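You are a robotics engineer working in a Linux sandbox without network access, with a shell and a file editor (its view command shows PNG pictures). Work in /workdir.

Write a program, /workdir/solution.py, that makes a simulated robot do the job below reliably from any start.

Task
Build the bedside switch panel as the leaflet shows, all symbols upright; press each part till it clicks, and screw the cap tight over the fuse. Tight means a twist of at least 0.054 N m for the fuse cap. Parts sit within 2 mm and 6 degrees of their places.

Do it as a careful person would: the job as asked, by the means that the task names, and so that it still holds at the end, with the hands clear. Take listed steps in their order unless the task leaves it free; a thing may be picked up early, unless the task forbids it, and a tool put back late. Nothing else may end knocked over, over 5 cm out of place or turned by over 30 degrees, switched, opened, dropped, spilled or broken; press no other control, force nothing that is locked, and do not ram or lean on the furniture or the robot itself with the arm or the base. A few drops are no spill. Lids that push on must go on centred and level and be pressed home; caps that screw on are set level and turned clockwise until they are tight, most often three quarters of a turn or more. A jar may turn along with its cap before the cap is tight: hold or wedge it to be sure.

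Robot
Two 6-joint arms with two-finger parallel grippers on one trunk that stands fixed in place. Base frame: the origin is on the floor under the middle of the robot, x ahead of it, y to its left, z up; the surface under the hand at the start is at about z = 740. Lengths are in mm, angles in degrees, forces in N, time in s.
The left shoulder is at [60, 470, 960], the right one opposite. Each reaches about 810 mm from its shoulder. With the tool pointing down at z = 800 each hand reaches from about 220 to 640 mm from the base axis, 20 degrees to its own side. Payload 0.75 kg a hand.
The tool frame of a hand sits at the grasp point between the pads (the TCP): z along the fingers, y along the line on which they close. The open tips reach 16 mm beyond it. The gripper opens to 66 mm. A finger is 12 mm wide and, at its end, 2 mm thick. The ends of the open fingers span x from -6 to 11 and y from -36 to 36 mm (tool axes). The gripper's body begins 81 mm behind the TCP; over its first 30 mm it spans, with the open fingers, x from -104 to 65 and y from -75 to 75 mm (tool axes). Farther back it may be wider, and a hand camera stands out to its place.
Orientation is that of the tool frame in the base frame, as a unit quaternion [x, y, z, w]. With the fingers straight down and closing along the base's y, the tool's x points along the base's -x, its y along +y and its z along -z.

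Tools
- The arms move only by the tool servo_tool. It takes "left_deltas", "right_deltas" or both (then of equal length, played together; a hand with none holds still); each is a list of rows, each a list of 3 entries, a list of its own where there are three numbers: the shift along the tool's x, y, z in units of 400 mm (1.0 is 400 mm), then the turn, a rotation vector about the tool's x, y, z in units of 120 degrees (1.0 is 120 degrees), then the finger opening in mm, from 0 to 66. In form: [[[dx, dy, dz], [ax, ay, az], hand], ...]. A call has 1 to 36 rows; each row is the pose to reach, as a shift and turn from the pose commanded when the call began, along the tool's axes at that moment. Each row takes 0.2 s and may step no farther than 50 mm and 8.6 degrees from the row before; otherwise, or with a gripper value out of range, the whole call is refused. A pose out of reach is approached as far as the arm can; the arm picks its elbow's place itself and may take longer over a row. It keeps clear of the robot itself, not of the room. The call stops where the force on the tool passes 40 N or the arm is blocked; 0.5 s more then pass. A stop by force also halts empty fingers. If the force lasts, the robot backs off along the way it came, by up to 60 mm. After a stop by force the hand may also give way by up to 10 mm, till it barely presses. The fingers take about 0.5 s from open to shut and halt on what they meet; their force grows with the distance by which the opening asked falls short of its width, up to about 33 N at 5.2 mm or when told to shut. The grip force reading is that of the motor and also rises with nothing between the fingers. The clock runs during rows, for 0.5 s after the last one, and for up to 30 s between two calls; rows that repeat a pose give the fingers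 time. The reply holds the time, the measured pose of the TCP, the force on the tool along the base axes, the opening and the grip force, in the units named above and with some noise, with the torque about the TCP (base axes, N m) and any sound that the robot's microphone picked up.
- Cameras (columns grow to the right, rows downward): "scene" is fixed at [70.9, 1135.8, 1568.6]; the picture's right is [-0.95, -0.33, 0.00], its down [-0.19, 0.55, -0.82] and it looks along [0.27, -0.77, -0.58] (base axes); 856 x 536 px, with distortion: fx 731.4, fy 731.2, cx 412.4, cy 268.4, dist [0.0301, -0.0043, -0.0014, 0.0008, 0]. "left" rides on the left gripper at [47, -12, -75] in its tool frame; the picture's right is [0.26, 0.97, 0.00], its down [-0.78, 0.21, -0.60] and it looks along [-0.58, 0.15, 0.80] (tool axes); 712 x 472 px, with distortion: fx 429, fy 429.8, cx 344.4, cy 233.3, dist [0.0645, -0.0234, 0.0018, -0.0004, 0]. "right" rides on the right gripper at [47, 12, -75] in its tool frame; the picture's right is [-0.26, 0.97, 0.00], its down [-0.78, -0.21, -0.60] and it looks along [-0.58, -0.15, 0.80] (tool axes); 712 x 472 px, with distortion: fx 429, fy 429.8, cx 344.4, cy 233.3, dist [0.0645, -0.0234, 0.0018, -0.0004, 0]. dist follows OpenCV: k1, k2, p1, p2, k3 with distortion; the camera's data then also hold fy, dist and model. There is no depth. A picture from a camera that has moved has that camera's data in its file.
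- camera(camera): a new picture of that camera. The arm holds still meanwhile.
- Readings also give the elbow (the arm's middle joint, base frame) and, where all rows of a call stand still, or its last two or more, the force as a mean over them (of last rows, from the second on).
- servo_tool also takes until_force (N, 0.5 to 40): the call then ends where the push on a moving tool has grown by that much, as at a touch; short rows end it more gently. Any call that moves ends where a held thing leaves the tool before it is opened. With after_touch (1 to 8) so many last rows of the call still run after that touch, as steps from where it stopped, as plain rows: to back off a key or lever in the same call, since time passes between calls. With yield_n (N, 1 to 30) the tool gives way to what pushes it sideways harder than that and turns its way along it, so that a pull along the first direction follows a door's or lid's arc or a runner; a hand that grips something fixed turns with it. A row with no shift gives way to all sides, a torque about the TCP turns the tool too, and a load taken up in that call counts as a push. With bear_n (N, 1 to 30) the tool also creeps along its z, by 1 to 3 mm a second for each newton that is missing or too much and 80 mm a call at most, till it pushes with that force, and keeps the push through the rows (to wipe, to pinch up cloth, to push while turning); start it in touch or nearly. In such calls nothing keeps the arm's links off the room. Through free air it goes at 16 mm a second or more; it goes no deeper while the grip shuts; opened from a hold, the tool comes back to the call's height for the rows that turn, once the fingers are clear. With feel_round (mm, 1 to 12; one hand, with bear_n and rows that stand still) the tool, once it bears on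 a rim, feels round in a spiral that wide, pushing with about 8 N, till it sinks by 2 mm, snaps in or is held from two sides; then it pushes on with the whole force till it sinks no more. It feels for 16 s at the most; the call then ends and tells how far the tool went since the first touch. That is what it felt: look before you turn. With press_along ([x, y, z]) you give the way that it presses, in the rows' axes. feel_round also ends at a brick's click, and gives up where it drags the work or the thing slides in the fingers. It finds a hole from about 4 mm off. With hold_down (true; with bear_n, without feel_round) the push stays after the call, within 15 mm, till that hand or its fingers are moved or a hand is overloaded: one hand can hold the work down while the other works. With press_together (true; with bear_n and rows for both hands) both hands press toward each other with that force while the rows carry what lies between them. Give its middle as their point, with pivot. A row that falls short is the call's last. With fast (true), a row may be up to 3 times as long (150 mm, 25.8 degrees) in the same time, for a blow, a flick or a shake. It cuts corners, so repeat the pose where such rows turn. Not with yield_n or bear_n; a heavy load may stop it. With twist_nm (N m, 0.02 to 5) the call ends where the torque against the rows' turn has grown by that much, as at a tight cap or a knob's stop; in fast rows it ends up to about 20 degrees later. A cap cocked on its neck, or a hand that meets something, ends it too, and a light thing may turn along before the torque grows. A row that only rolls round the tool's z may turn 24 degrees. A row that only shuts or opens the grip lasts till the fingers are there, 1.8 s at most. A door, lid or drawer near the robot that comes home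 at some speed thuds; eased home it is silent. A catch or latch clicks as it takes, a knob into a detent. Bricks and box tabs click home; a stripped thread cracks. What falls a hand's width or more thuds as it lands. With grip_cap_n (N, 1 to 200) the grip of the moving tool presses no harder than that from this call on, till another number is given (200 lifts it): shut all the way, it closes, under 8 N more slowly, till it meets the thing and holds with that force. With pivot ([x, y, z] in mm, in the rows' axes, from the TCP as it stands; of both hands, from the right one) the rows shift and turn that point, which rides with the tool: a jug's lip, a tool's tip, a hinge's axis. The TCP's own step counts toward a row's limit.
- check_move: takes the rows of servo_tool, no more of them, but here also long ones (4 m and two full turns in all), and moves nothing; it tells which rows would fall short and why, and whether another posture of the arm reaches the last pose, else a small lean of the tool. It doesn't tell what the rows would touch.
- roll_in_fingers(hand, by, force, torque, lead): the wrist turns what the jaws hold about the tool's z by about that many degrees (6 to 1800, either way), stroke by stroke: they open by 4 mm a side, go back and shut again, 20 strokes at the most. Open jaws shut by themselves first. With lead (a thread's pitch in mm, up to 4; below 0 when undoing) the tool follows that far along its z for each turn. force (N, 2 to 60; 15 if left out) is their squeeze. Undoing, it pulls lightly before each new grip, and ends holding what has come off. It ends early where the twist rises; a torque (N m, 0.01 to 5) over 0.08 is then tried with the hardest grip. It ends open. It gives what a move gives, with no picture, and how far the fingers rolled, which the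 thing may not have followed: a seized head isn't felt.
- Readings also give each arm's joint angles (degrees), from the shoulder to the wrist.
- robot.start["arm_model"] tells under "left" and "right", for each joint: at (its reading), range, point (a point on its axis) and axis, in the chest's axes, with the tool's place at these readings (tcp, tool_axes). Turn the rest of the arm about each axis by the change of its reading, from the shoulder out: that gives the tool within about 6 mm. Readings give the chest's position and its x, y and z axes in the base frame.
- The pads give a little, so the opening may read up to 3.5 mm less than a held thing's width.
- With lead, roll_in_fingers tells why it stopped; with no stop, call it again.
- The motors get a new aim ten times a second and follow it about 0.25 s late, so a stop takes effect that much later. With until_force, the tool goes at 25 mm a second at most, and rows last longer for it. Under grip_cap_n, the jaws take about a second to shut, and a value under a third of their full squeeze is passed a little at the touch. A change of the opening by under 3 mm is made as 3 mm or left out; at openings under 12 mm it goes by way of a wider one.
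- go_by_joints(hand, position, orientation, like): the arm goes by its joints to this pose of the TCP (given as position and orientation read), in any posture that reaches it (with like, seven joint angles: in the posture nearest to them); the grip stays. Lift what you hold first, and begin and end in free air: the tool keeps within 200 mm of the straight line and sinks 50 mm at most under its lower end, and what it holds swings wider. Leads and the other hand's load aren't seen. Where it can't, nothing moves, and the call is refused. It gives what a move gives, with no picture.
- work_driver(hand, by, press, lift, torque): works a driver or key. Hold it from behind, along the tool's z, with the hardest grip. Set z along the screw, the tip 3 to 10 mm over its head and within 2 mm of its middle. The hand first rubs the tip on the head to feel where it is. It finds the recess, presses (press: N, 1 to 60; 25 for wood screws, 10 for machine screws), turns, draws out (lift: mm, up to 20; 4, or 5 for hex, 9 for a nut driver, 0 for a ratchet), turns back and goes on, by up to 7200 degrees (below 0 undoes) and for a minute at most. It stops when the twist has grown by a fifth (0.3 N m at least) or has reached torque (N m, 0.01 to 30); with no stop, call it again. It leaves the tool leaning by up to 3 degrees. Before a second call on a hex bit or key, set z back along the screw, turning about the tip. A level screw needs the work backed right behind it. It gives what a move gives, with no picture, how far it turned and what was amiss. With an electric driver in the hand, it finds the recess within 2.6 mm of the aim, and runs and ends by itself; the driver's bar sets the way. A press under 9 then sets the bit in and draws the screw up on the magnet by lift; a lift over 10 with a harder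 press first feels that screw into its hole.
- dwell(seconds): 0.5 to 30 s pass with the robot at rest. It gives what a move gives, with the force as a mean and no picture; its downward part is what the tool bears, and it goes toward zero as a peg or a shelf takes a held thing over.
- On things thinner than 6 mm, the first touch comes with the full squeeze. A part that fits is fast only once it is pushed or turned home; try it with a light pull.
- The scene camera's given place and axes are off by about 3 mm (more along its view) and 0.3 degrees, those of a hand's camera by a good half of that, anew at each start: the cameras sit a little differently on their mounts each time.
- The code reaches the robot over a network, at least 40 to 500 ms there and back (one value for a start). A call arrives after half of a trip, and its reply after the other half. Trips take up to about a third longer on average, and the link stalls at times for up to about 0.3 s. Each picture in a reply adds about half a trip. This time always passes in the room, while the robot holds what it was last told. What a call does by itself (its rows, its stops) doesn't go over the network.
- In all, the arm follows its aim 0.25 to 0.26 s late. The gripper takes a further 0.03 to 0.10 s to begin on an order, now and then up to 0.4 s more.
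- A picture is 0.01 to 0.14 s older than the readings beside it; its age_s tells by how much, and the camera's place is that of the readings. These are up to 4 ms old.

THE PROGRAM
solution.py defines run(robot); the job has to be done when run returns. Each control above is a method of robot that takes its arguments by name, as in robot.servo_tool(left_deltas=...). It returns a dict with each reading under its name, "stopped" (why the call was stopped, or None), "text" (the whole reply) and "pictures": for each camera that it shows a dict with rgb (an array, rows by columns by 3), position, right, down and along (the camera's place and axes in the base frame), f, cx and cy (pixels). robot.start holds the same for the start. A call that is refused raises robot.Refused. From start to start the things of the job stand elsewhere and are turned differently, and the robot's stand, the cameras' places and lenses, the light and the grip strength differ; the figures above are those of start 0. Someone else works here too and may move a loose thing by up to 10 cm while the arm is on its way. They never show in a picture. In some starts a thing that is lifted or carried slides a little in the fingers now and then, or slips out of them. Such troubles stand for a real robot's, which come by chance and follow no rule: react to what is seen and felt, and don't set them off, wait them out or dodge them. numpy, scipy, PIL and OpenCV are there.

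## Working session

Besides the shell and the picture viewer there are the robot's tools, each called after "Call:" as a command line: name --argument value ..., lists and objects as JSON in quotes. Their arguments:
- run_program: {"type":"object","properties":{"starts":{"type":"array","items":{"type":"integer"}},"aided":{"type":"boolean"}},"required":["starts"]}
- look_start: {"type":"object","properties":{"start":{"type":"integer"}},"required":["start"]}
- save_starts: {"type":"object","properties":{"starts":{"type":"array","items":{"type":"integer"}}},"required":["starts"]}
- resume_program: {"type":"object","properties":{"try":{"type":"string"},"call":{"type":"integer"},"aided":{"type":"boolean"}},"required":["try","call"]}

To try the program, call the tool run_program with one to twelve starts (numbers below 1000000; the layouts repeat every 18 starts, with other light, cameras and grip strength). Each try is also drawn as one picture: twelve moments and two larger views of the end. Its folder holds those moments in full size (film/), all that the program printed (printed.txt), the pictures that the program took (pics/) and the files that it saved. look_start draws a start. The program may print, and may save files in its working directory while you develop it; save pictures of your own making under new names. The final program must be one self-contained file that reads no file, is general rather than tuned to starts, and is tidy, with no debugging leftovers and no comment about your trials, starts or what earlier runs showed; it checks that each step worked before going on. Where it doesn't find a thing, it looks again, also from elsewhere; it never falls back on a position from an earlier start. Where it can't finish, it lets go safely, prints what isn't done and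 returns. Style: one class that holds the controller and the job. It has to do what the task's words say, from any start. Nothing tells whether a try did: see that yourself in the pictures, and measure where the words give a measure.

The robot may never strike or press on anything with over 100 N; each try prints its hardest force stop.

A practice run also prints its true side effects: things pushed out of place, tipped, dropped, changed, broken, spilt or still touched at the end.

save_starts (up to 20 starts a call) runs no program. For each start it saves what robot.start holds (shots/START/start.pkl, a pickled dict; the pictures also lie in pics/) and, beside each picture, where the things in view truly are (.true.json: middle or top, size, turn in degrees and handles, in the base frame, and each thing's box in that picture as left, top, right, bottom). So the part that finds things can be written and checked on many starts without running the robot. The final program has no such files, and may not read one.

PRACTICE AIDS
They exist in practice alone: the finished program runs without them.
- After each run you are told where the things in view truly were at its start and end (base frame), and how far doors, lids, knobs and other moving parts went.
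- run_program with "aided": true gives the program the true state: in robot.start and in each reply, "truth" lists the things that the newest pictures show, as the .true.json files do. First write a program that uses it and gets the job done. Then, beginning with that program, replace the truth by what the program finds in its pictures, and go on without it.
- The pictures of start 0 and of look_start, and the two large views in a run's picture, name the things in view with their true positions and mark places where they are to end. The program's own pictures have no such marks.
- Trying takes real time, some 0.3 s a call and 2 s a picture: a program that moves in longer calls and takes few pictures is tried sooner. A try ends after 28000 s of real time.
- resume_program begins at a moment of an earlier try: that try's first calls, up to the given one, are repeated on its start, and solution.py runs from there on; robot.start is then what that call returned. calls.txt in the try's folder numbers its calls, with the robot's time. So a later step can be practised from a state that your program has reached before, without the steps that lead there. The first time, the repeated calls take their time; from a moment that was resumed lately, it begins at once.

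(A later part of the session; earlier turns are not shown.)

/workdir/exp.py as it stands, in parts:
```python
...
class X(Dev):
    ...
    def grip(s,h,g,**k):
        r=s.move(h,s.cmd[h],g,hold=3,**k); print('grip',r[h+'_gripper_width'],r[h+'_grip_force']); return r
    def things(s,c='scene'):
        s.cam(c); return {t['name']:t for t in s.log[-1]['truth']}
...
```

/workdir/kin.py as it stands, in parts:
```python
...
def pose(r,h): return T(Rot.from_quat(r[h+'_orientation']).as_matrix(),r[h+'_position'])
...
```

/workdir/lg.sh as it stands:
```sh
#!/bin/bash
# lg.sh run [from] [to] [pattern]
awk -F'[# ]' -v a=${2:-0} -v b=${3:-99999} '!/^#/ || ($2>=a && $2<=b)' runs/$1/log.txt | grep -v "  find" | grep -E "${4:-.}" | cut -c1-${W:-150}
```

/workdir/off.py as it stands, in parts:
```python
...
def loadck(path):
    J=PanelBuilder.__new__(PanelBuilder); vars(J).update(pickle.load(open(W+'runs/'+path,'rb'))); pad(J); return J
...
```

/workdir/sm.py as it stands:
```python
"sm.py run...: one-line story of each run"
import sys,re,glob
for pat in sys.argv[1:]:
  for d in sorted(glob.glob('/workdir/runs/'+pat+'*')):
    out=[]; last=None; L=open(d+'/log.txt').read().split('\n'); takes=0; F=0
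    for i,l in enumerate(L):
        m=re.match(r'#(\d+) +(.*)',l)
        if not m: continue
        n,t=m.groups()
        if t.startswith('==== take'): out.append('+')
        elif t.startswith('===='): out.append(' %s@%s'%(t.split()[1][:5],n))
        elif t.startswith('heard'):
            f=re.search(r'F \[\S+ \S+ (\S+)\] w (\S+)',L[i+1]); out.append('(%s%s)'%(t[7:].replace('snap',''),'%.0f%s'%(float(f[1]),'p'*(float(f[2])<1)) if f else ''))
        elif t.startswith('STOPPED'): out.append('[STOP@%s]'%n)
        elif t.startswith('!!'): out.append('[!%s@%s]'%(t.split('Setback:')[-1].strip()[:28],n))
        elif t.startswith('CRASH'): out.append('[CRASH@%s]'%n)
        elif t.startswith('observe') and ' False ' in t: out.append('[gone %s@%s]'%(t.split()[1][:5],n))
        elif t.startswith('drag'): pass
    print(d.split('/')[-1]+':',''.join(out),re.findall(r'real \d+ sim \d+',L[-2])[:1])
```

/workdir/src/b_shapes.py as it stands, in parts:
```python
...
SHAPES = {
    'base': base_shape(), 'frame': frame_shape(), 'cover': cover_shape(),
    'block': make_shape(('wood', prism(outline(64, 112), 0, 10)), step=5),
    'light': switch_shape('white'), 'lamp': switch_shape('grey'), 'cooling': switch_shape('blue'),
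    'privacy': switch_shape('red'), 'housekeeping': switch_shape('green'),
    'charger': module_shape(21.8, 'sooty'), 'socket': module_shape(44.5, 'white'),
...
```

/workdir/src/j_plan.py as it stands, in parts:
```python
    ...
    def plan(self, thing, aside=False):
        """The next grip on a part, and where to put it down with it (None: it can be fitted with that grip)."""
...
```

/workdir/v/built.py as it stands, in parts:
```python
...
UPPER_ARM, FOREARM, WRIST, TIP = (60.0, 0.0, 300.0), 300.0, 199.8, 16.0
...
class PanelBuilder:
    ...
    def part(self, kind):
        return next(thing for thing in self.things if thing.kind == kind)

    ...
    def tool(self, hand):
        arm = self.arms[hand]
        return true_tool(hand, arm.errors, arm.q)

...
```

Call:
run_program --starts '[15,17,2,3]' --aided true

```text
start 15: the program ran to its end; ended at 1208 s after 678 calls; force stops 0; side effects: none; picture: runs/064_start15/film.png
truly, at the start (base frame, mm): switch panel base middle [570.0, 150.0, 766.0], turned -87.0 degrees; fuse middle [409.0, -204.0, 756.0], turned -93.0 degrees; grid frame middle [547.0, 384.0, 745.0], turned -166.0 degrees; light switch middle [421.0, 200.0, 751.0], turned 23.0 degrees; light switch middle [360.0, -311.0, 751.0], turned 129.0 degrees; lamp switch middle [367.0, 301.0, 751.0], turned -128.0 degrees; cooling switch middle [354.0, -98.0, 751.0], turned 169.0 degrees; fan regulator middle [413.0, 17.0, 761.0], turned -123.0 degrees; socket module middle [345.0, 223.0, 755.0], turned -10.0 degrees; charger module middle [425.0, -99.0, 751.0], turned 128.0 degrees; privacy switch middle [331.0, 385.0, 751.0], turned -149.0 degrees; housekeeping switch middle [360.0, 120.0, 751.0], turned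 26.0 degrees; fuse holder middle [328.0, -32.0, 751.0], turned 94.0 degrees; fuse cap middle [542.0, -80.0, 748.0], turned -162.0 degrees; cover plate middle [587.0, -120.0, 745.0], turned -72.0 degrees; regulator knob middle [554.0, -6.0, 747.0], turned 146.0 degrees
truly, at the end (base frame, mm): switch panel base middle [388.0, 44.0, 766.0], turned -94.0 degrees; fuse middle [409.0, -204.0, 756.0], turned -93.0 degrees; grid frame middle [388.0, 44.0, 793.0], turned -94.0 degrees; light switch middle [427.0, 97.0, 795.0], turned -94.0 degrees; light switch middle [425.0, 75.0, 795.0], turned -94.0 degrees; lamp switch middle [423.0, 53.0, 795.0], turned -94.0 degrees; cooling switch middle [422.0, 30.0, 795.0], turned -94.0 degrees; fan regulator middle [419.0, -4.0, 798.0], turned -94.0 degrees; socket module middle [356.0, 91.0, 793.0], turned -94.0 degrees; charger module middle [354.0, 58.0, 793.0], turned -94.0 degrees; privacy switch middle [352.0, 35.0, 795.0], turned -94.0 degrees; housekeeping switch middle [350.0, 13.0, 795.0], turned -94.0 degrees; fuse holder middle [349.0, -10.0, 795.0], turned -94.0 degrees; fuse cap middle [542.0, -80.0, 748.0], turned -162.0 degrees; cover plate middle [587.0, -120.0, 745.0], turned -72.0 degrees; regulator knob middle [554.0, -6.0, 747.0], turned 146.0 degrees
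truly, parts that move: breakfast box left front ear turns from 90 (shut) to 0 (open) degrees: -0 at the start, -0 to -0 on the way, -0 at the end
frame it slipped out of the fingers
light the fingers missed it
cover there is no way to take it
cover there is no way to take it
cover there is no way to take it
cover there is no way to take it
cover there is no way to take it
cover there is no way to take it
cover there is no way to take it
clearing the hands there is no way to take it
Not fitted: cover, fuse, cap, knob

start 17: the program ran to its end; ended at 1521 s after 928 calls; force stops 1, the hardest at 40 N; side effects: none; picture: runs/064_start17/film.png
truly, at the start (base frame, mm): switch panel base middle [519.0, 149.0, 766.0], turned -95.0 degrees; fuse middle [380.0, -177.0, 756.0], turned -99.0 degrees; grid frame middle [601.0, 420.0, 745.0], turned -98.0 degrees; light switch middle [283.0, 357.0, 751.0], turned -59.0 degrees; light switch middle [371.0, 127.0, 751.0], turned -2.0 degrees; lamp switch middle [337.0, 192.0, 751.0], turned 163.0 degrees; cooling switch middle [295.0, 107.0, 751.0], turned -9.0 degrees; fan regulator middle [343.0, 24.0, 761.0], turned -126.0 degrees; socket module middle [437.0, 311.0, 755.0], turned 94.0 degrees; charger module middle [314.0, -271.0, 751.0], turned 119.0 degrees; privacy switch middle [331.0, 268.0, 751.0], turned 177.0 degrees; housekeeping switch middle [459.0, 443.0, 751.0], turned 56.0 degrees; fuse holder middle [367.0, 369.0, 751.0], turned 18.0 degrees; fuse cap middle [454.0, -125.0, 749.0], turned -177.0 degrees; cover plate middle [579.0, -92.0, 745.0], turned -95.0 degrees; regulator knob middle [334.0, -155.0, 757.0], turned 106.0 degrees
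truly, at the end (base frame, mm): switch panel base middle [386.0, 26.0, 766.0], turned -92.0 degrees; grid frame middle [386.0, 26.0, 793.0], turned -92.0 degrees; light switch middle [422.0, 59.0, 795.0], turned -92.0 degrees; light switch middle [423.0, 81.0, 795.0], turned -92.0 degrees; lamp switch middle [421.0, 36.0, 795.0], turned -92.0 degrees; cooling switch middle [420.0, 14.0, 795.0], turned -92.0 degrees; fan regulator middle [419.0, -20.0, 798.0], turned -92.0 degrees; socket module middle [353.0, 72.0, 793.0], turned -92.0 degrees; charger module middle [351.0, 39.0, 793.0], turned -92.0 degrees; privacy switch middle [350.0, 16.0, 795.0], turned -92.0 degrees; housekeeping switch middle [350.0, -6.0, 795.0], turned -92.0 degrees; fuse holder middle [349.0, -29.0, 795.0], turned -92.0 degrees; fuse cap middle [349.0, -29.0, 818.0], turned 71.0 degrees; cover plate middle [386.0, 26.0, 799.0], turned -92.0 degrees; regulator knob middle [419.0, -20.0, 816.0], turned 41.0 degrees; vane middle [327.0, -432.0, 778.0], turned -90.0 degrees
light there is no way to take it
charger there is no way to take it
The panel is built.

start 2: the program ran to its end; ended at 1483 s after 931 calls; force stops 0; side effects: none; picture: runs/064_start2/film.png
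truly, at the start (base frame, mm): switch panel base middle [586.0, -38.0, 766.0], turned -93.0 degrees; fuse middle [405.0, -319.0, 756.0], turned -83.0 degrees; grid frame middle [580.0, 207.0, 745.0], turned -110.0 degrees; light switch middle [317.0, 277.0, 751.0], turned 125.0 degrees; light switch middle [349.0, -431.0, 751.0], turned -140.0 degrees; lamp switch middle [381.0, 259.0, 751.0], turned 1.0 degrees; cooling switch middle [421.0, 80.0, 757.0], turned -112.0 degrees; fan regulator middle [351.0, 19.0, 761.0], turned 155.0 degrees; socket module middle [416.0, 147.0, 755.0], turned -96.0 degrees; charger module middle [433.0, -1.0, 751.0], turned 174.0 degrees; privacy switch middle [354.0, -59.0, 751.0], turned 57.0 degrees; housekeeping switch middle [368.0, -144.0, 751.0], turned 37.0 degrees; fuse holder middle [338.0, 158.0, 751.0], turned -76.0 degrees; fuse cap middle [584.0, -492.0, 749.0], turned 145.0 degrees; cover plate middle [569.0, -288.0, 745.0], turned -80.0 degrees; regulator knob middle [435.0, -167.0, 747.0], turned 130.0 degrees
truly, at the end (base frame, mm): switch panel base middle [377.0, 1.0, 766.0], turned -91.0 degrees; fuse middle [341.0, -55.0, 811.0], turned -86.0 degrees; grid frame middle [377.0, 1.0, 793.0], turned -91.0 degrees; light switch middle [413.0, 57.0, 795.0], turned -90.0 degrees; light switch middle [413.0, 35.0, 795.0], turned -91.0 degrees; lamp switch middle [412.0, 12.0, 795.0], turned -91.0 degrees; cooling switch middle [412.0, -10.0, 795.0], turned -91.0 degrees; fan regulator middle [412.0, -44.0, 798.0], turned -91.0 degrees; socket module middle [343.0, 47.0, 793.0], turned -91.0 degrees; charger module middle [342.0, 13.0, 793.0], turned -91.0 degrees; privacy switch middle [342.0, -9.0, 795.0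], turned -91.0 degrees; housekeeping switch middle [342.0, -32.0, 795.0], turned -91.0 degrees; fuse holder middle [341.0, -54.0, 795.0], turned -91.0 degrees; fuse cap middle [341.0, -54.0, 818.0], turned 69.0 degrees; cover plate middle [377.0, 1.0, 799.0], turned -91.0 degrees; regulator knob middle [412.0, -44.0, 816.0], turned 134.0 degrees
base the fingers missed it
base the fingers missed it
base the fingers missed it
frame the fingers missed it
frame the fingers missed it
frame the fingers missed it
The panel is built.

start 3: the program ran to its end; ended at 1425 s after 893 calls; force stops 0; side effects: none; picture: runs/064_start3/film.png
truly, at the start (base frame, mm): switch panel base middle [598.0, -30.0, 766.0], turned -92.0 degrees; grid frame middle [639.0, 262.0, 745.0], turned -177.0 degrees; light switch middle [346.0, 385.0, 751.0], turned -80.0 degrees; light switch middle [319.0, -226.0, 751.0], turned -57.0 degrees; lamp switch middle [464.0, -30.0, 751.0], turned 165.0 degrees; cooling switch middle [343.0, 53.0, 751.0], turned 83.0 degrees; fan regulator middle [395.0, -163.0, 761.0], turned 38.0 degrees; socket module middle [337.0, 135.0, 755.0], turned -174.0 degrees; charger module middle [404.0, -8.0, 751.0], turned 10.0 degrees; privacy switch middle [419.0, 321.0, 751.0], turned 176.0 degrees; housekeeping switch middle [437.0, 66.0, 751.0], turned -8.0 degrees; fuse holder middle [351.0, 226.0, 751.0], turned -65.0 degrees; fuse cap middle [326.0, -128.0, 749.0], turned 143.0 degrees; cover plate middle [570.0, -273.0, 745.0], turned 82.0 degrees; regulator knob middle [605.0, -220.0, 752.0], turned -159.0 degrees; fuse block middle [386.0, -339.0, 745.0], turned -75.0 degrees
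truly, at the end (base frame, mm): switch panel base middle [376.0, -6.0, 766.0], turned -88.0 degrees; fuse middle [342.0, -63.0, 811.0], turned -59.0 degrees; grid frame middle [376.0, -6.0, 793.0], turned -88.0 degrees; light switch middle [410.0, 51.0, 795.0], turned -88.0 degrees; cooling switch middle [411.0, -17.0, 795.0], turned -88.0 degrees; fan regulator middle [412.0, -50.0, 798.0], turned -88.0 degrees; socket module middle [340.0, 38.0, 793.0], turned -88.0 degrees; charger module middle [341.0, 4.0, 793.0], turned -89.0 degrees; privacy switch middle [341.0, -18.0, 795.0], turned -88.0 degrees; housekeeping switch middle [342.0, -41.0, 795.0], turned -88.0 degrees; fuse holder middle [343.0, -63.0, 795.0], turned -88.0 degrees; cover plate middle [376.0, -6.0, 799.0], turned 92.0 degrees; vane middle [377.0, -538.0, 778.0], turned -90.0 degrees; vane middle [377.0, -582.0, 778.0], turned -90.0 degrees; vane middle [457.0, -538.0, 778.0], turned -90.0 degrees; pickle pot middle [424.0, 467.0, 759.0], turned -90.0 degrees
frame it lies askew
frame it lies askew
frame it lies askew
The panel is built.
```

```bash
cd /workdir; python3 sm.py 064; grep -h FINAL runs/064*/log.txt
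```

```text
064_start15:  surve@0 base@67++++++++ frame@209 inser@215[STOP@216][!it slipped out of the finger@216]+ inser@234(22) light@250[!the fingers missed it@258]+[gone light@260] inser@278(26p) light@301++ inser@331(14) lamp@347++ inser@382(20) cooli@398++ inser@433(22) regul@450 inser@455(25) socke@472 inser@478(19) charg@493 inser@508(19) priva@524++ inser@557(21) house@571 inser@577(25) holde@595 inser@602(25p) cover@628[!there is no way to take it@628]+[!there is no way to take it@634]+[!there is no way to take it@640]+[!there is no way to take it@646]+[!there is no way to take it@652]+[!there is no way to take it@658]+[!there is no way to take it@664]+[!there is no way to take it@670] end@678 end@678 ['real 1419 sim 1208']
064_start17:  surve@0 base@67++++[gone regul@127]+[gone cooli@154]++++ frame@254 inser@263(24) light@281+ inser@301(23) light@316[!there is no way to take it@316]+++ inser@358() lamp@375+ inser@396(27) cooli@415 inser@423(23) regul@441 inser@447[STOP@475](2p) socke@476 inser@491(32p) charg@517[!there is no way to take it@517]+++ inser@558(23) priva@574+ inser@596(23) house@612+ inser@632(24) holde@650+ inser@670(21) cover@687 inser@697(26p) fuse@723 inser@731 cap@744 inser@753 turn@762 knob@891 inser@898(18p) clear@924 end@928 end@928 ['real 1750 sim 1521']
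064_start2:  surve@0 base@67+[!the fingers missed it@92]+[gone cooli@94]+++[!the fingers missed it@161]+[!the fingers missed it@170]+[gone charg@172]+ frame@235[!the fingers missed it@242]+[!the fingers missed it@250]+[!the fingers missed it@257]+ inser@264(20) light@282++ inser@315(18) light@331+ inser@353() lamp@371++ inser@408(19) cooli@425 inser@432() regul@450 inser@460(23) socke@478 inser@493(25p) charg@520++ inser@553(20) priva@569+ inser@590(26) house@606++ inser@637(22) holde@657+ inser@680(25) cover@697 inser@704(27p) fuse@731 inser@739 cap@752 inser@761 turn@770 knob@905 inser@914(12) clear@927 end@931 end@931 ['real 1679 sim 1483']
064_start3:  surve@0 base@67+++++++ frame@196 inser@205[!it lies askew@222][!it lies askew@229][!it lies askew@235](26p) light@252++ inser@287(22) light@304++ inser@340(21) lamp@357+ inser@380(28p) cooli@408 inser@414(24) regul@430 inser@438(34p) socke@465 inser@473() charg@491 inser@500(25) priva@517+ inser@538(23) house@555 inser@563(22) holde@581+ inser@601(21p) cover@626+ inser@648(30p) fuse@687 inser@695 cap@708 inser@714 turn@724 knob@868 inser@875(26) clear@889 end@893 end@893 ['real 1651 sim 1425']
#926 FINAL []
#929 FINAL []
#891 FINAL []
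```

```bash
cd /workdir && W=170 ./lg.sh 064_start15 625 680 | head -40; echo; W=170 ./lg.sh 064_start2 84 93;  W=170 ./lg.sh 064_start2 150 171; W=170 ./lg.sh 064_start2 235 264
```

```text
#625     slide push 12.0 miss [0.8 0.4 2.3] F [-5.2 -9.2 18.4] w 0.0
#626     heard: snap
#626     slide push 17.0 miss [0.5 0.1 1.6] F [2.4 4.2 25.0] w 0.0
#628    press_on [56.2 -35.0 72.6] gap 1.6 11 0
#628 ==== cover real 1230 sim 1049
#628 !! SETBACK <run_path>.Setback: there is no way to take it
#634   observe cap True 0.59/236 [540.8 -73.9 8.8] y105.4 t90.0 known moved 0.6 0.4 | true cap d=[1.3 -3.0 0.8] y-162 t88 z737.0
#634 ==== take knob real 1252 sim 1063
#634 !! SETBACK <run_path>.Setback: there is no way to take it
#640   observe knob True 0.73/266 [555.5 -10.0 -0.0] y40.2 t0.0 known moved 0.5 3.5 | true knob d=[1.5 -4.0 0.5] y146 t0 z740.0
#640 ==== take cap real 1274 sim 1081
#640 !! SETBACK <run_path>.Setback: there is no way to take it
#646   observe cap True 0.60/236 [540.8 -73.9 8.8] y105.1 t90.0 known moved 0.1 0.3 | true cap d=[1.3 -3.1 0.8] y-162 t88 z737.0
#646 ==== take knob real 1298 sim 1101
#646 !! SETBACK <run_path>.Setback: there is no way to take it
#652   observe knob True 0.76/265 [555.5 -9.9 -0.0] y29.3 t0.0 known moved 0.1 0.7 | true knob d=[1.5 -3.9 0.5] y146 t0 z740.0
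#652 ==== take cap real 1320 sim 1120
#652 !! SETBACK <run_path>.Setback: there is no way to take it
#658   observe cap True 0.61/236 [540.8 -74.1 8.8] y104.7 t90.0 known moved 0.1 0.5 | true cap d=[1.2 -3.3 0.8] y-162 t88 z737.0
#658 ==== take knob real 1343 sim 1140
#658 !! SETBACK <run_path>.Setback: there is no way to take it
#664   observe knob True 0.72/266 [555.7 -9.8 -0.0] y21.8 t0.0 known moved 0.3 1.6 | true knob d=[1.7 -3.8 0.5] y146 t0 z740.0
#664 ==== take cap real 1366 sim 1158
#664 !! SETBACK <run_path>.Setback: there is no way to take it
#670   observe cap True 0.59/236 [541.1 -73.9 8.8] y104.8 t90.0 known moved 0.3 0.2 | true cap d=[1.5 -3.1 0.8] y-162 t88 z737.0
#670 ==== take knob real 1389 sim 1178
#670 !! SETBACK <run_path>.Setback: there is no way to take it
#676   observe knob True 0.76/266 [555.5 -9.9 -0.0] y29.3 t0.0 known moved 0.3 2.9 | true knob d=[1.5 -3.9 0.5] y146 t0 z740.0
#678 ==== end real 1419 sim 1208
#678 cpu 281 rss 617
#678 ==== end real 1419 sim 1208

#84   observe cooling True 0.75/174 [424.3 80.8 0.0] y-111.4 t0.0 known moved 0.7 0.0 | true cooling d=[3.3 0.8 0.4] y-112 t0 z740.0
#92 !! SETBACK <run_path>.Setback: the fingers missed it
#92 berth [395.0 0.0 0.0] y-91.2 t0.0
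#92   drag right [-17.3 -72.0 51.4] -> [395.5 2.2 0.0] y-89.4 t0.0
#92 ==== take cooling real 363 sim 198
#92   plan cooling left lean 10 q [47.0 42.0 80.0 -3.0 49.0 33.0] -> [460.0 250.0 0.0] y-100.0 t0.0 0.8s
#151   drag right [-17.3 -72.0 51.4] -> [395.5 2.2 0.0] y-89.4 t0.0
#151 ==== take charger real 448 sim 289
#151   plan charger left lean 24 q [56.0 56.0 61.0 -21.0 52.0 -113.0] -> [377.7 218.3 9.5] y60.0 t86.0 0.8s
#154   observe charger True 0.90/121 [431.6 1.2 0.0] y174.3 t0.0  moved 13.9 86.0 | true charger d=[-1.4 2.2 4.4] y174 t86 z739.0
#154   plan charger left lean 20 q [56.0 53.0 61.0 -16.0 55.0 -117.0] -> [325.0 220.0 0.0] y40.0 t0.0 0.6s
#161 !! SETBACK <run_path>.Setback: the fingers missed it
#161 berth [395.0 0.0 0.0] y-92.4 t0.0
#161   drag right [-17.3 -72.0 51.4] -> [395.9 3.4 0.0] y-89.7 t0.0
#161 ==== take charger real 467 sim 310
#161   plan charger left lean 20 q [56.0 53.0 61.0 -16.0 55.0 -117.0] -> [325.0 220.0 0.0] y40.0 t0.0 0.6s
#163   observe charger True 0.45/57 [431.0 -2.1 -0.0] y-5.8 t0.0  moved 3.4 179.9 | true charger d=[-2.0 -1.1 4.4] y174 t86 z739.0
#163   plan charger left lean 20 q [56.0 53.0 60.0 -16.0 56.0 -117.0] -> [325.0 220.0 0.0] y100.0 t0.0 0.6s
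#170 !! SETBACK <run_path>.Setback: the fingers missed it
#170 berth [395.0 0.0 0.0] y-92.4 t0.0
#170   drag right [-17.3 -72.0 51.4] -> [395.9 3.4 0.0] y-89.7 t0.0
#170 ==== take charger real 484 sim 327
#170   plan charger left lean 20 q [56.0 53.0 60.0 -16.0 56.0 -117.0] -> [325.0 220.0 0.0] y100.0 t0.0 0.6s
#235 calibrate 5 share 1.00 ['[387.2 2.9 0.0] y-88.9 t0.0']
#235 ==== frame real 589 sim 450
#235   plan frame left lean 12 q [20.0 63.0 44.0 16.0 75.0 90.0] -> None 0.1s
#237   observe frame True 0.87/322 [583.5 207.9 -0.0] y-109.8 t0.0  moved 0.9 0.0 | true frame d=[3.5 0.9 0.4] y-110 t0 z740.0
#242 !! SETBACK <run_path>.Setback: the fingers missed it
#242 ==== take frame real 599 sim 464
#242   plan frame left lean 12 q [22.0 63.0 43.0 16.0 74.0 93.0] -> None 0.1s
#244   observe frame True 0.89/372 [585.1 207.5 -0.0] y-109.9 t0.0  moved 1.7 0.1 | true frame d=[4.1 1.5 0.4] y-110 t0 z740.0
#250 !! SETBACK <run_path>.Setback: the fingers missed it
#250 ==== take frame real 606 sim 473
#250   plan frame left lean 12 q [20.0 64.0 42.0 16.0 75.0 90.0] -> None 0.0s
#252   observe frame True 0.86/314 [585.3 207.4 -0.0] y-109.9 t0.0  moved 0.1 0.0 | true frame d=[3.3 1.4 0.4] y-110 t0 z740.0
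#257 !! SETBACK <run_path>.Setback: the fingers missed it
#257 ==== take frame real 614 sim 482
#257   plan frame left lean 12 q [20.0 64.0 42.0 16.0 75.0 90.0] -> None 0.0s
#259   observe frame True 0.87/343 [585.1 207.2 -0.0] y-109.9 t0.0  moved 0.3 0.0 | true frame d=[4.1 1.2 0.4] y-110 t0 z740.0
#264 ==== insert frame real 621 sim 489
```

```bash
cd /workdir && cat src/d_motion.py; sed -n '/^def grips/,$p' src/b_shapes.py
```

```text
    # ------------------------------------------------------------ moving

    def note(self, reply):
        """Takes in the readings of a reply."""
        self.reply = reply
        sounds = ' '.join(re.findall('heard: .*', reply['text']))
        self.snaps += sounds.count('snap') + sounds.count('click')
        self.pops += sounds.count('pop')
        for hand, arm in self.arms.items():
            pose = shift(*reply[hand + '_position'])
            pose[:3, :3] = Rotation.from_quat(reply[hand + '_orientation']).as_matrix()
            arm.read, arm.q = pose, inverse(hand, pose)
            arm.width, arm.force = reply[hand + '_gripper_width'], np.array(reply[hand + '_contact_force'])
            arm.twist = -pose[:3, 2] @ reply[hand + '_wrist_torque']
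            if arm.held:
                arm.held.pose = self.tool(hand) @ inv(arm.grip)

    @staticmethod
    def other(hand):
        return 'left' if hand == 'right' else 'right'

    def tool(self, hand):
        arm = self.arms[hand]
        return true_tool(hand, arm.errors, arm.q)

    def angles(self, hand, pose):
        return read_angles(hand, self.arms[hand].errors, pose)

    def send(self, hand, aims, opening=None, **options):
        """Plays aims (poses as the robot reads them) in rows that it accepts. False if it was stopped."""
        arm = self.arms[hand]
        arm.opening = arm.opening if opening is None else float(opening)
        poses = []
        for last, aim in zip([arm.aim] + aims, aims):
            poses += list(line(last, aim, 48, 8.3))
        while poses:
            now, poses = poses[:36], poses[36:]
            steps = to_vector(inv(arm.aim) @ np.array(now))
            rows = [[(step[:3] / 400).tolist(), (step[3:] / 120).tolist(), arm.opening] for step in steps]
            self.note(self.robot.servo_tool(**{hand + '_deltas': rows}, **options))
            arm.aim = now[-1]
            short = re.findall(r'out of reach.*?row (\d+)', self.reply['text'])
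            arm.barred += [inverse(hand, now[int(row) - 1]) for row in short]
            halted = self.reply['stopped'] or short
            if halted:
                self.lose_aim(hand)
            if arm.held and arm.width < 0.6 * arm.hold - 0.5:
                arm.held.fallen, arm.held.checked, arm.held = True, False, None
                raise Setback('it slipped out of the fingers')
            if halted:
                return False
        return True

    def lose_aim(self, hand):
        """After a stop the robot's aim is about where the arm stands; the next moves will tell better."""
        arm = self.arms[hand]
        arm.aim, arm.doubt = arm.read, 1.0

    def follow(self, hand, path, opening=None, push=None, **options):
        """Moves through joint angles, leading each joint by its lag and by what it takes to push with some force."""
        arm = self.arms[hand]
        aims, before, q, way = [], arm.q, arm.q, 0
        for goal, force in zip(path, np.broadcast_to(0 if push is None else push, (len(path), 3))):
            sag, band = joint_lag(goal)
            way = np.clip(way + (goal - q) / 0.12, -1, 1)
            aims.append(forward(hand, goal + sag + band * way + JOINT_GIVE * (levers(hand, goal) @ force)))
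            q = goal
        if not self.send(hand, aims, opening, **options):
            return False
        if push is not None:
            arm.doubt = 1.0
        elif abs(arm.force[2]) < 12:
            aim = inverse(hand, arm.aim)
            gap = arm.q - (np.clip(before, aim - sag - band, aim - sag + band) if len(path) == 1 else q)
            arm.aim = forward(hand, aim + (arm.doubt if abs(gap).max() < 1 else 0.9) * gap)
            arm.doubt = max(0.3, arm.doubt * 0.65)
        return True

    def wiggle(self, hand, pose, down, across):
        """Pushes down at a pose while a sideways force goes round twice and dies away."""
        angles, sizes = np.arange(16) * np.pi / 4, across * np.interp(range(16), (0, 2, 10, 15), (0, 1, 1, 0))
        forces = np.c_[sizes * np.cos(angles), sizes * np.sin(angles), np.full(16, -down)]
        return self.follow(hand, [self.angles(hand, pose)] * 16, push=forces)

    def slide(self, hand, pose, opening=None, step=25, **options):
        """Moves the tool straight to a true pose."""
        path = self.angles(hand, line(self.tool(hand), pose, step))
        if np.isnan(path).any():
            raise Setback('that is out of reach')
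        return self.follow(hand, path, opening, **options)

    def travel(self, hand, pose, opening=None, parking=False):
        """Takes the tool to a true pose, over all that stands between, and no higher than need be."""
        arm, start = self.arms[hand], self.tool(hand)
        if not parking and not self.arms[self.other(hand)].parked:
            self.park(self.other(hand))
        arm.parked, heights, opening = parking, self.terrain(arm.held).wide, None if arm.held else opening
        points = [BODY_POINTS, finger_points(arm.width), finger_points(arm.opening if opening is None else opening)]
        points = np.vstack(points + ([apply(inv(arm.grip), foot_points(arm.held.shape))] if arm.held else []))
        mid = between(start, pose, 0.5)[:3, 3]
        inward = tool_at(shoulder(hand) + 400 * unit((mid - shoulder(hand)) * [1, 1, 0]) - 60 * Z, 180)
        for via, level in product(([], [inward]), TABLE + np.arange(0, 200, 15)):
            stops = [shift(z=max(0, level - end[2, 3])) @ end for end in [start, *via, pose]]
            way = np.vstack([self.sweep(hand, *pair) for pair in zip(stops, stops[1:])])
            if (self.room(hand, way) > -4).all() and lowest(way, points, heights).min() > 4:
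                break
        else:
            raise Setback('there is no free way')
        path = [line(start, stops[0], 20), way, line(stops[-1], pose, 15)]
        path = [leg for leg, last in zip(path, (start, None, stops[-1])) if last is None or apart(last, leg[-1])[0] > 1]
        if not self.follow(hand, self.angles(hand, np.vstack(path)), opening):
            raise Setback('the arm was stopped on its way')

    def sweep(self, hand, start, goal):
        """Poses from one to another with all joints turning evenly and the height changing evenly."""
        ends, errors = self.angles(hand, np.array([start, goal])), self.arms[hand].errors
        if np.isnan(ends).any():
            return goal[None] * np.nan
        way = forward(hand, np.linspace(*ends, 21))
        distance, angle = apart(way[:-1], way[1:])
        count = int(20 * max(distance.max() / 36, angle.max() / 7.6)) + 2
        way = true_tool(hand, errors, np.linspace(*ends, count))
        way[:, 2, 3] = np.linspace(start[2, 3], goal[2, 3], count)
        return way[1:]

    def park(self, hand):
        """Takes a hand out of the way of the other."""
        self.travel(hand, tool_at([330, SIDE[hand] * 520, 980], 180), 66, parking=True)

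    def settle(self, hand, pose, within=1.0, tries=4, **options):
        """Slides to a pose and corrects till the fingertips are that near it. False if they land on something."""
        for _ in range(tries):
            if not self.slide(hand, pose, **options) or self.miss(hand, pose)[2] > 4.5:
                return False
            if norm(self.miss(hand, pose) * [1, 1, 0.7]) < within:
                break
        return True

    def miss(self, hand, tool):
        """How far the fingertips are from where they would be with the tool at this pose."""
        return ((self.tool(hand) - tool) @ [0, 0, TIP, 1])[:3]

    def fingers(self, hand, opening, **options):
        """Sets the fingers and waits for them."""
        self.send(hand, [self.arms[hand].aim] * 3, opening, **options)
        return self.arms[hand].width

def grips(kind):
    """Ways to hold a part: the tool's pose on it, the width between the fingers, and whether it can be fitted so."""
    ways = []
    if kind == 'base':
        for side, along, bearing, lean in product(range(4), range(-78, 79, 13), (0, 180), (0, -18, 18, 33)):
            if abs(along) < (80, 55)[side % 2] and (side or abs(along) > 25):
                tip = [along, (-72, -97)[side % 2], 38]
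                ways.append((turn('z', 90 * side) @ tool_at(tip, bearing, lean), 4, False))
    elif kind in PLATES:
        for spin, across, width, alongs, steepest in BARS[kind]:
            for side, along, bearing, lean in product((1, -1)[:1 + (across > 0)], alongs, (0, 180), range(-36, 37, 12)):
                tip = [along + (lean if bearing else -lean) / 10, side * across,
                       (4.5 if kind == 'frame' else 5.8) + max(0, abs(lean) - 12) / 12]
                if abs(lean) <= steepest:
                    ways.append((turn('z', spin) @ tool_at(tip, bearing, lean), width, abs(lean) < 30))
    elif kind in MODULES:
        for spin, tilt, bearing in product((0, 90), (0, 10, 20, 30, 41, 46, 65, 86, 110, 135, 180), (0, 180)):
            for sign in (1, -1)[:1 + (0 < tilt < 180)]:
                height, beyond = (26 + tilt / 12, 2) if tilt <= 30 else (26, 3 if tilt % 90 < 60 else 5)
                pose = shift(z=height) @ turn('z', spin) @ turn('y', sign * tilt) @ tool_at(-beyond * Z, bearing)
                ways.append((pose, 21.8 if spin and kind in NARROW else 44.8, not spin and tilt <= 30))
    else:
        width, _, length = np.ptp(SHAPES[kind].corners, axis=0) / [1.02, 1, 1]
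        height, steepest = {'knob': (8.5, 25), 'cap': (11, 0), 'fuse': (21, 49)}[kind]
        for spin, tilt, beyond in product(range(0, 360, 30), (0, 12, 25, 41, 49, 68, 90, 131, 139, 180), (4, 1.5)):
            for sign in (1, -1)[:1 + (0 < tilt < 180)]:
                pose = shift(z=height if tilt <= 90 else length - height) @ turn('z', spin) @ turn('y', sign * tilt)
                ways.append((pose @ tool_at(-beyond * Z, 0), width, tilt <= steepest and (beyond > 2 or tilt > 40)))
        for bearing in (90, 270):
            ways.append((shift(z=length / 2) @ turn('y', 90) @ tool_at(-Z, bearing), length, False))
    poses, widths, fits = map(np.array, zip(*ways))
    hidden = (poses[:, 2, 0] + 0.4).clip(0) * 3 * (kind == 'fuse')  # it shows best to a camera that is leant down
    return Record(poses=poses, widths=widths, fits=fits, hidden=hidden)


# ---------------------------------------------------------------- the leaflet


def slot(column, row, above=0.0):
    return shift((column - 2.5) * PITCH, row * ROW, 36.6 + above)


LEAFLET = [('frame', shift(z=47)), ('light', slot(0, 1)), ('light', slot(1, 1)), ('lamp', slot(2, 1)),
           ('cooling', slot(3, 1)), ('regulator', slot(4.5, 1)), ('socket', slot(0.5, -1)), ('charger', slot(2, -1)),
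           ('privacy', slot(3, -1)), ('housekeeping', slot(4, -1)), ('holder', slot(5, -1)), ('cover', shift(z=53.6)),
           ('fuse', slot(5, -1, 22)), ('cap', slot(5, -1, 31.7)), ('knob', slot(4.5, 1, 32))]

# Heights over its seat: at which a part is looked at, at which it is lined up, and to which it must then sink.
STAGES = {'frame': (22, [9], [1]), 'module': (44, [37, 24], [17, 10]), 'cover': (28, [19, 14], [11]),
          'fuse': (24, [17], [11, 8.5, 6, 2]), 'cap': (26, [18, 8], [4]), 'knob': (24, [14], [6, 2])}
# Where it is aimed, try by try: toward the shoulder, since a touch drives the hand outward, and across that.
AIMS = [(1.2, 0), (1.8, -0.5), (2, 0.5), (0.3, 0), (1, -1.2), (1, 1.2), (2.7, -1), (2.7, 1),
        (1.5, 0), (3, 0), (0, -1), (0, 1), (1.8, -2), (1.8, 2), (-0.8, 0), (1.5, -0.5)]
# The forces down and across with which it is wiggled where it catches.
WIGGLES = {'module': [(6, 4), (6, 6)], 'fuse': [(2, 4), (3, 5)], 'cap': [(2, 4), (6, 4), (6, 4)],
           'knob': [(2, 4), (3, 6), (6, 5)]}

# What tells a part and which way is up: how its marks stand out in tone, their radius, and their places.
# On a coloured face, where glare can turn dark print light, any fine pattern counts.
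DARKER, LIGHTER, YELLOWER, PATTERN = -Z, Z, -Y, 0 * Z
MARKS = {'light': (YELLOWER, 3, [(0, 7.8, 32.4)]), 'lamp': (DARKER, 3, [(0, 10, 32.4)]),
         'cooling': (PATTERN, 3, [(0, 7.3, 32.4)]), 'privacy': (PATTERN, 5.5, [(0, 7.5, 32.4)]),
         'housekeeping': (PATTERN, 5, [(0, 7.5, 32.4)]), 'charger': (LIGHTER, 3, [(0, 11.5, FACE)]),
         'holder': (PATTERN, 2.5, [(0, -15.5, FACE)]),
         'socket': (DARKER, 2.2, [(0, 12.5, FACE), (-9.6, -9, FACE), (9.6, -9, FACE)]),
         'regulator': (DARKER, 1.5, [(0, 17.9, FACE), (13.7, 11.5, FACE), (17.6, -3.1, FACE)]),
         'knob': (DARKER, 2.5, [(0, 0, 0)]), 'cap': (DARKER, 3.5, [(0, 0, 0)])}
```

```bash
cd /workdir && sed -n 236,246p runs/064_start2/calls.txt | cut -c1-250; grep -n "BARS" -A6 src/b_shapes.py | head -30; sed -n '/^SHAPES/,/^}/p' src/b_shapes.py | grep -n "frame\|cover" ; cat show.py crop.py | head -60
```

```text
236 457.4 s servo_tool
237 457.6 s camera
238 458.9 s servo_tool
239 459.8 s servo_tool
240 461.6 s servo_tool
241 462.9 s servo_tool
242 464.4 s servo_tool
243 465.4 s servo_tool
244 465.6 s camera
245 466.9 s servo_tool
246 467.8 s servo_tool
181:BARS = {'frame': [(0, 0, 29, WINDOWS, 24), (0, 64.75, 18.5, WINDOWS, 24), (90, 82.75, 32.5, (-30, 30), 36)],
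182-        'cover': [(0, 0, 23.5, WINDOWS, 36), (0, 68.1, 19.75, WINDOWS, 36), (90, 85.75, 34.5, (-26, 26), 36)]}
183-
184-
185-def grips(kind):
186-    """Ways to hold a part: the tool's pose on it, the width between the fingers, and whether it can be fitted so."""
187-    ways = []
--
194:        for spin, across, width, alongs, steepest in BARS[kind]:
195-            for side, along, bearing, lean in product((1, -1)[:1 + (across > 0)], alongs, (0, 180), range(-36, 37, 12)):
196-                tip = [along + (lean if bearing else -lean) / 10, side * across,
197-                       (4.5 if kind == 'frame' else 5.8) + max(0, abs(lean) - 12) / 12]
198-                if abs(lean) <= steepest:
199-                    ways.append((turn('z', spin) @ tool_at(tip, bearing, lean), width, abs(lean) < 30))
200-    elif kind in MODULES:
2:    'base': base_shape(), 'frame': frame_shape(), 'cover': cover_shape(),
"show.py run n1 n2 ...: pictures with believed outlines -> v/m.png"
from off import *
run=sys.argv[1]; fs=[]
for n in sys.argv[2:]:
    raw=n.endswith('r'); n=int(n.rstrip('r'))
    J,p=loadpic(run,n)
    for a_h,a in J.arms.items():
        if a.held is not None: a.held.pose=J.tool(a_h)@inv(a.grip)
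    for t in J.parts:
        if t.fitted: t.pose=J.panel.pose@t.seat
    im=draw(J,p,[] if raw else [t for t in J.things if t.pose is not None]); fs.append('v/%d.png'%n); cv2.imwrite(fs[-1],im)
import subprocess; subprocess.run(['python3','mont.py','v/m.png',str(min(len(fs),3 if len(fs)!=4 else 2)),'712' if len(fs) in(1,2,4) else '600']+fs)
"crop.py run n.. : zoom round the held/nearest part with believed outline -> v/m.png"
from off import *
run=sys.argv[1]; kind=sys.argv[2]; R=int(sys.argv[3]); ims=[]
for n in sys.argv[4:]:
    raw=n.endswith('r'); n=int(n.rstrip('r')); J,p=loadpic(run,n)
    for h,a in J.arms.items():
        if a.held is not None: a.held.pose=J.tool(h)@inv(a.grip)
    t=[t for t in J.things if t.kind==kind][0]; s=400/(2*R)
    pose=t.pose if t.pose is not None else J.panel.pose@t.seat
    c=project(p,J.camera(p),apply(pose,t.shape.middle))[0]
    M=np.float32([[s,0,200-s*c[0]],[0,s,200-s*c[1]]]); im=cv2.warpAffine(p.rgb[...,::-1],M,(400,400),flags=cv2.INTER_CUBIC)
    if not raw:
        i=J.seen_edges(p,J.camera(p),t,pose,[])
        for u in project(p,J.camera(p),apply(pose,t.shape.points[i])): cv2.circle(im,tuple(np.round((u-c)*s+200).astype(int)),1,(255,0,255),-1)
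    cv2.putText(im,str(n),(4,16),0,.6,(0,255,255),1); ims.append(im)
while len(ims)%4 and len(ims)>4: ims.append(ims[0]*0)
cv2.imwrite('v/m.png',np.vstack([np.hstack(ims[i:i+4]) for i in range(0,len(ims),4)]))
```

```bash
cd /workdir && sed -n 1,150p src/b_shapes.py
```

```text
# ---------------------------------------------------------------- shapes: unions of convex solids


def outline(width, length, corner=0.0, at=(0, 0)):
    """Corners of a rectangle, cut off by this much."""
    return [(at[0] + sx * (width / 2 - dx), at[1] + sy * (length / 2 - dy))
            for sx in (-1, 1) for sy in (-1, 1) for dx, dy in {(corner, 0), (0, corner)}]


def circle(radius, at=(0, 0)):
    angle = np.arange(12) * np.pi / 6
    return np.add(at, 1.02 * radius * np.c_[np.cos(angle), np.sin(angle)])


def prism(points, *levels):
    return np.array([(x, y, z) for x, y in points for z in levels], float)


def box(x, y, z):
    return prism([(a, b) for a in x for b in y], *z)


def walls(width, length, corner, inner_x, inner_y, z):
    """Four solids round a rectangular hole."""
    outer = outline(width, length, corner)
    ends = [[p for p in outer if p[0] * s > 0] + [(s * inner_x, -length / 2), (s * inner_x, length / 2)]
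            for s in (-1, 1)]
    return [prism(end, *z) for end in ends] + \
           [box((-inner_x, inner_x), (s * inner_y, s * length / 2), z) for s in (-1, 1)]


def make_shape(*groups, step=2.5):
    """A shape from (colour, solid, ...) groups: its planes, its corners and points along its edges."""
    solids = [(colour, solid) for colour, *members in groups for solid in members]
    planes, edges = np.tile([0, 0, 1e-6, -1.0], (len(solids), 14, 1)), []
    for k, (_, corners) in enumerate(solids):
        hull = ConvexHull(corners)
        own = hull.equations[np.unique(hull.equations.round(3), axis=0, return_index=True)[1]]
        planes[k, :len(own)] = own
        for i, j in zip(*np.nonzero(hull.neighbors > np.arange(len(hull.simplices))[:, None])):
            first, second = hull.equations[[i, hull.neighbors[i, j]], :3]
            start, end = corners[np.delete(hull.simplices[i], j)]
            if first @ second < 0.999 and norm(end - start) > 1.2:
                count = max(1, int(norm(end - start) / step))
                edges += [(start + (end - start) * (n + 0.5) / count, (end - start) / norm(end - start), first, second)
                          for n in range(count)]
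    points, along, first, second = np.moveaxis(np.array(edges), 1, 0)
    filled = sum(depth_in(planes, points + 0.2 * (a * first + b * second)) > 0.001 for a, b in ((1, -1), (-1, 1), (1, 1)))
    keep = filled % 2 == 0  # an outer or an inner edge, not a mere joint between two solids
    corners = np.vstack([solid for _, solid in solids])
    return Record(solids=solids, planes=planes, corners=corners, middle=(corners.min(0) + corners.max(0)) / 2,
                  radius=norm(np.ptp(corners, axis=0)) / 2, points=points[keep], along=along[keep],
                  faces=np.stack([first, second], 1)[keep])


def depth_in(planes, points):
    """How deep the points lie in the solids; below zero about how far outside."""
    return -(points @ planes[:, :, :3].reshape(-1, 3).T + planes[:, :, 3].ravel()) \
        .reshape(len(points), len(planes), -1).max(2).min(1)


def cast(planes, origins, ways, shrink=0.0):
    """How far each ray runs till it enters each solid (inf if it does not)."""
    height = np.einsum('spk,nk->nsp', planes[..., :3], origins) + planes[..., 3] + shrink
    rate = np.einsum('spk,nk->nsp', planes[..., :3], ways) + 1e-9
    enter = np.where(rate < 0, -height / rate, 0).max(2)
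    leave = np.where(rate > 0, -height / rate, np.inf).min(2)
    return np.where(enter < leave, enter, np.inf)


PITCH, ROW, FACE = 22.5, 35.0, 30.8
BASE_SWING = 120.0  # about how far from its middle the table's friction holds the base


def module_shape(width, colour, *extra):
    body = np.vstack([prism(outline(width - 6.3, 36.2), 0), prism(outline(width - 2.5, 40), 2.5, 21)])
    return make_shape(('dark', body), (colour, prism(outline(width, 44.8), 21, FACE)), *extra)


def switch_shape(colour):
    rocker = np.vstack([prism(outline(19.7, 41.8), FACE), box((-9.85, 9.85), [-20.9], [FACE + 3.9]),
                        box((-9.85, 9.85), [20.9], [FACE + 0.7])])
    return module_shape(21.8, colour, (colour, rocker))


def frame_shape():
    z = (5, 10.6)
    bars = [box((s * (x - 1), s * (x + 1)), (s * 14.5, s * 55.5), z) for s in (-1, 1) for x in (-45, -22.5, 0, 22.5)]
    arrow = prism([(-12, -58.5), (12, -58.5), (0, -72)], 10.6, 10.9)
    lips = [box((-60, 60), (s * 65, s * 67), (0, 5)) for s in (-1, 1)]
    return make_shape(('slate', *walls(198, 148, 3, 66.5, 55.5, z), box((-66.5, 66.5), (-14.5, 14.5), z), *bars, *lips),
                      ('yellow', arrow), step=5)


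def cover_shape():
    return make_shape(('gold', *walls(206, 156, 4, 68.5, 58.25, (4, 9.6)), box((-68.5, 68.5), (-11.75, 11.75), (4, 9.6)),
                       *walls(206, 156, 4, 99, 75, (0, 4))), step=4)


def base_shape():
    gland = apply(shift(0, -74, 31) @ turn('x', 90), prism(circle(11), 0, 13))
    return make_shape(('brown', prism(outline(216, 172, 2), 0, 15.5)), ('black', gland),
                      ('cream', *walls(198, 148, 3, 95, 70, (15.5, 52)), box((-95, 95), (-70, 70), (15.5, 19))), step=6)


SHAPES = {
    'base': base_shape(), 'frame': frame_shape(), 'cover': cover_shape(),
    'block': make_shape(('wood', prism(outline(64, 112), 0, 10)), step=5),
    'light': switch_shape('white'), 'lamp': switch_shape('grey'), 'cooling': switch_shape('blue'),
    'privacy': switch_shape('red'), 'housekeeping': switch_shape('green'),
    'charger': module_shape(21.8, 'sooty'), 'socket': module_shape(44.5, 'white'),
    'holder': module_shape(21.8, 'yellow', ('yellow', prism(circle(5.5), FACE, 36))),
    'regulator': module_shape(44.5, 'white', ('white', prism(circle(3), FACE, 42))),
    'knob': make_shape(('steel', prism(circle(11.5), 0, 15)), step=1.5),
    'cap': make_shape(('black', prism(circle(8.6), 0, 19)), step=1.5),
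    'fuse': make_shape(('steel', prism(circle(2.55), 0, 5), prism(circle(2.3), 1, 24), prism(circle(2.55), 20, 25)),
                       step=1.2),
}

ROCKERS = ('light', 'lamp', 'cooling', 'privacy', 'housekeeping')
NARROW = ROCKERS + ('charger', 'holder')
WIDE, ROUND, PLATES = ('socket', 'regulator'), ('knob', 'cap', 'fuse'), ('frame', 'cover')
MODULES, FLOORS = NARROW + WIDE, PLATES + ('block',)
SMALL = MODULES + ('knob', 'cap')


def new_thing(kind, seat=None, pose=None):
    """pose: where it is believed to be; checked: seen from near by; known: its face has been read."""
    return Record(kind=kind, shape=SHAPES[kind], seat=seat, pose=pose, checked=False, known=False, fallen=False,
                  fitted=False)


def centre(thing):
    return apply(thing.pose, thing.shape.middle)[0]


def resting(shape, tilt):
    """The pose in which a shape, tilted so, lies on a level top, centred over the origin."""
    return shift(*-apply(tilt, shape.middle)[0, :2], -apply(tilt, shape.corners)[:, 2].min()) @ tilt


def symmetries(thing):
    """The turns that leave a small part's outline as it is."""
    if thing.kind in ROUND:
        return shift(*thing.shape.middle) @ turn('y', np.array([0, 180])) @ shift(*-thing.shape.middle)
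    return turn('z', np.arange(0, 360, 90 if thing.kind in WIDE else 180))


def rests(thing, odd=False):
    """The ways in which a thing may be lying; odd adds those after a fall."""
```

```bash
cd /workdir && sed -n 150,183p src/b_shapes.py; grep -n "def finger_points" -A14 src/*.py; grep -n "def tool_at" -A8 src/*.py; cat > an23.py <<'E'
from off import *
for run,cks in (('064_start2',(235,242,250,257)),('062_start13',None)):
  if cks is None: cks=[int(l.split()[0][1:]) for l in open('runs/'+run+'/log.txt') if 'take frame' in l]
  for ck in cks:
    J=loadck(f'{run}/ck_{ck}.pkl')
    for t in J.things[1:]: t.shape=SHAPES[t.kind]
    t=J.part('frame'); p=J.plan(t); tool=t.pose@p.grip
    print(run,ck,J.setbacks,p.hand,p.width,'tip',(p.grip@[0,0,TIP,1])[:3],'z',p.grip[:3,2],'x',p.grip[:3,0], 'world z',tool[:3,2])
E
python3 an23.py
```

```text
    """The ways in which a thing may be lying; odd adds those after a fall."""
    tilts = [np.eye(4)]
    if thing.kind in NARROW + ('knob', 'cap') or odd and thing.kind in WIDE + ROUND:
        tilts.append(turn('y', -90 if thing.kind in ROUND else -86))
    if odd and thing.kind in MODULES:
        tilts += [turn('x', 86), turn('x', 180)]
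    if thing.kind == 'knob':
        tilts.append(turn('y', -35))
    return [resting(thing.shape, tilt) for tilt in tilts]


def top_view(shape, pose, xs, ys):
    """Height and solid number of a shape's top over a grid; the height is -inf beside it."""
    origins = np.stack(np.meshgrid(xs, ys, [2000.0], indexing='ij'), -1).reshape(-1, 3)
    hits = cast(shape.planes, apply(inv(pose), origins), np.tile(-pose[2, :3], (len(origins), 1)))
    return (2000 - hits.min(1)).reshape(len(xs), -1), hits.argmin(1).reshape(len(xs), -1)


def overlap(first, second):
    """Whether two things would share their room."""
    return any(depth_in(b.shape.planes, apply(inv(b.pose) @ a.pose, (a.shape.middle + a.shape.corners) / 2)).max() > 0
               for a, b in ((first, second), (second, first)) if a.shape.radius < 2.5 * b.shape.radius)


def inside(point, thing, margin):
    """Whether a point lies over the outline of a level thing."""
    return (abs(apply(inv(thing.pose), point)[0, :2]) < thing.shape.corners[:, :2].max(0) + margin).all()


# Bars by which the plates can be held: their turn, distance from the middle, width, places along them, greatest lean.
WINDOWS = (-33.75, -11.25, 11.25, 33.75)
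BARS = {'frame': [(0, 0, 29, WINDOWS, 24), (0, 64.75, 18.5, WINDOWS, 24), (90, 82.75, 32.5, (-30, 30), 36)],
        'cover': [(0, 0, 23.5, WINDOWS, 36), (0, 68.1, 19.75, WINDOWS, 36), (90, 85.75, 34.5, (-26, 26), 36)]}

src/c_optics.py:107:def finger_points(opening):
src/c_optics.py-108-    points = FINGER_POINTS + opening / 2 * Y
src/c_optics.py-109-    return np.vstack([points, points * [1, -1, 1]])
src/c_optics.py-110-
src/c_optics.py-111-
src/c_optics.py-112-def foot_points(shape):
src/c_optics.py-113-    """Points all over the box round a shape."""
src/c_optics.py-114-    return np.array(list(product(*(np.linspace(low, high, int((high - low) / 20) + 2)
src/c_optics.py-115-                                   for low, high in zip(shape.corners.min(0), shape.corners.max(0))))))
src/c_optics.py-116-
src/c_optics.py-117-
src/c_optics.py-118-class Setback(Exception):
src/c_optics.py-119-    """A step that didn't work out."""
src/c_optics.py-120-
src/a_geometry.py:186:def tool_at(tip, bearing, lean=0.0):
src/a_geometry.py-187-    """Tool pose with its fingertips at a point and its camera toward a bearing; lean lowers the camera."""
src/a_geometry.py-188-    return shift(*np.moveaxis(np.asarray(tip, float), -1, 0)) @ turn('z', bearing) @ turn('x', 180) \
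src/a_geometry.py-189-        @ turn('y', -np.asarray(lean)) @ shift(z=-TIP)
src/a_geometry.py-190-
064_start2 235 3 left 29.0 tip [12.45  0.    4.5 ] z [ 0.21  0.   -0.98] x [-0.98  0.   -0.21] world z [-0.07 -0.2  -0.98]
064_start2 242 1 left 29.0 tip [12.45  0.    4.5 ] z [ 0.21 -0.   -0.98] x [0.98 0.   0.21] world z [-0.07 -0.2  -0.98]
064_start2 250 2 left 29.0 tip [-10.05   0.     4.5 ] z [ 0.21 -0.   -0.98] x [0.98 0.   0.21] world z [-0.07 -0.2  -0.98]
064_start2 257 3 left 29.0 tip [-10.05   0.     4.5 ] z [ 0.21 -0.   -0.98] x [0.98 0.   0.21] world z [-0.07 -0.2  -0.98]
062_start13 150 1 left 29.0 tip [12.45  0.    4.5 ] z [ 0.21 -0.   -0.98] x [0.98 0.   0.21] world z [ 0.    0.21 -0.98]
062_start13 157 2 left 29.0 tip [-10.05   0.     4.5 ] z [ 0.21 -0.   -0.98] x [0.98 0.   0.21] world z [ 0.    0.21 -0.98]
062_start13 163 3 left 29.0 tip [13.65  0.    5.5 ] z [ 0.41 -0.   -0.91] x [0.91 0.   0.41] world z [ 0.01  0.41 -0.91]
```

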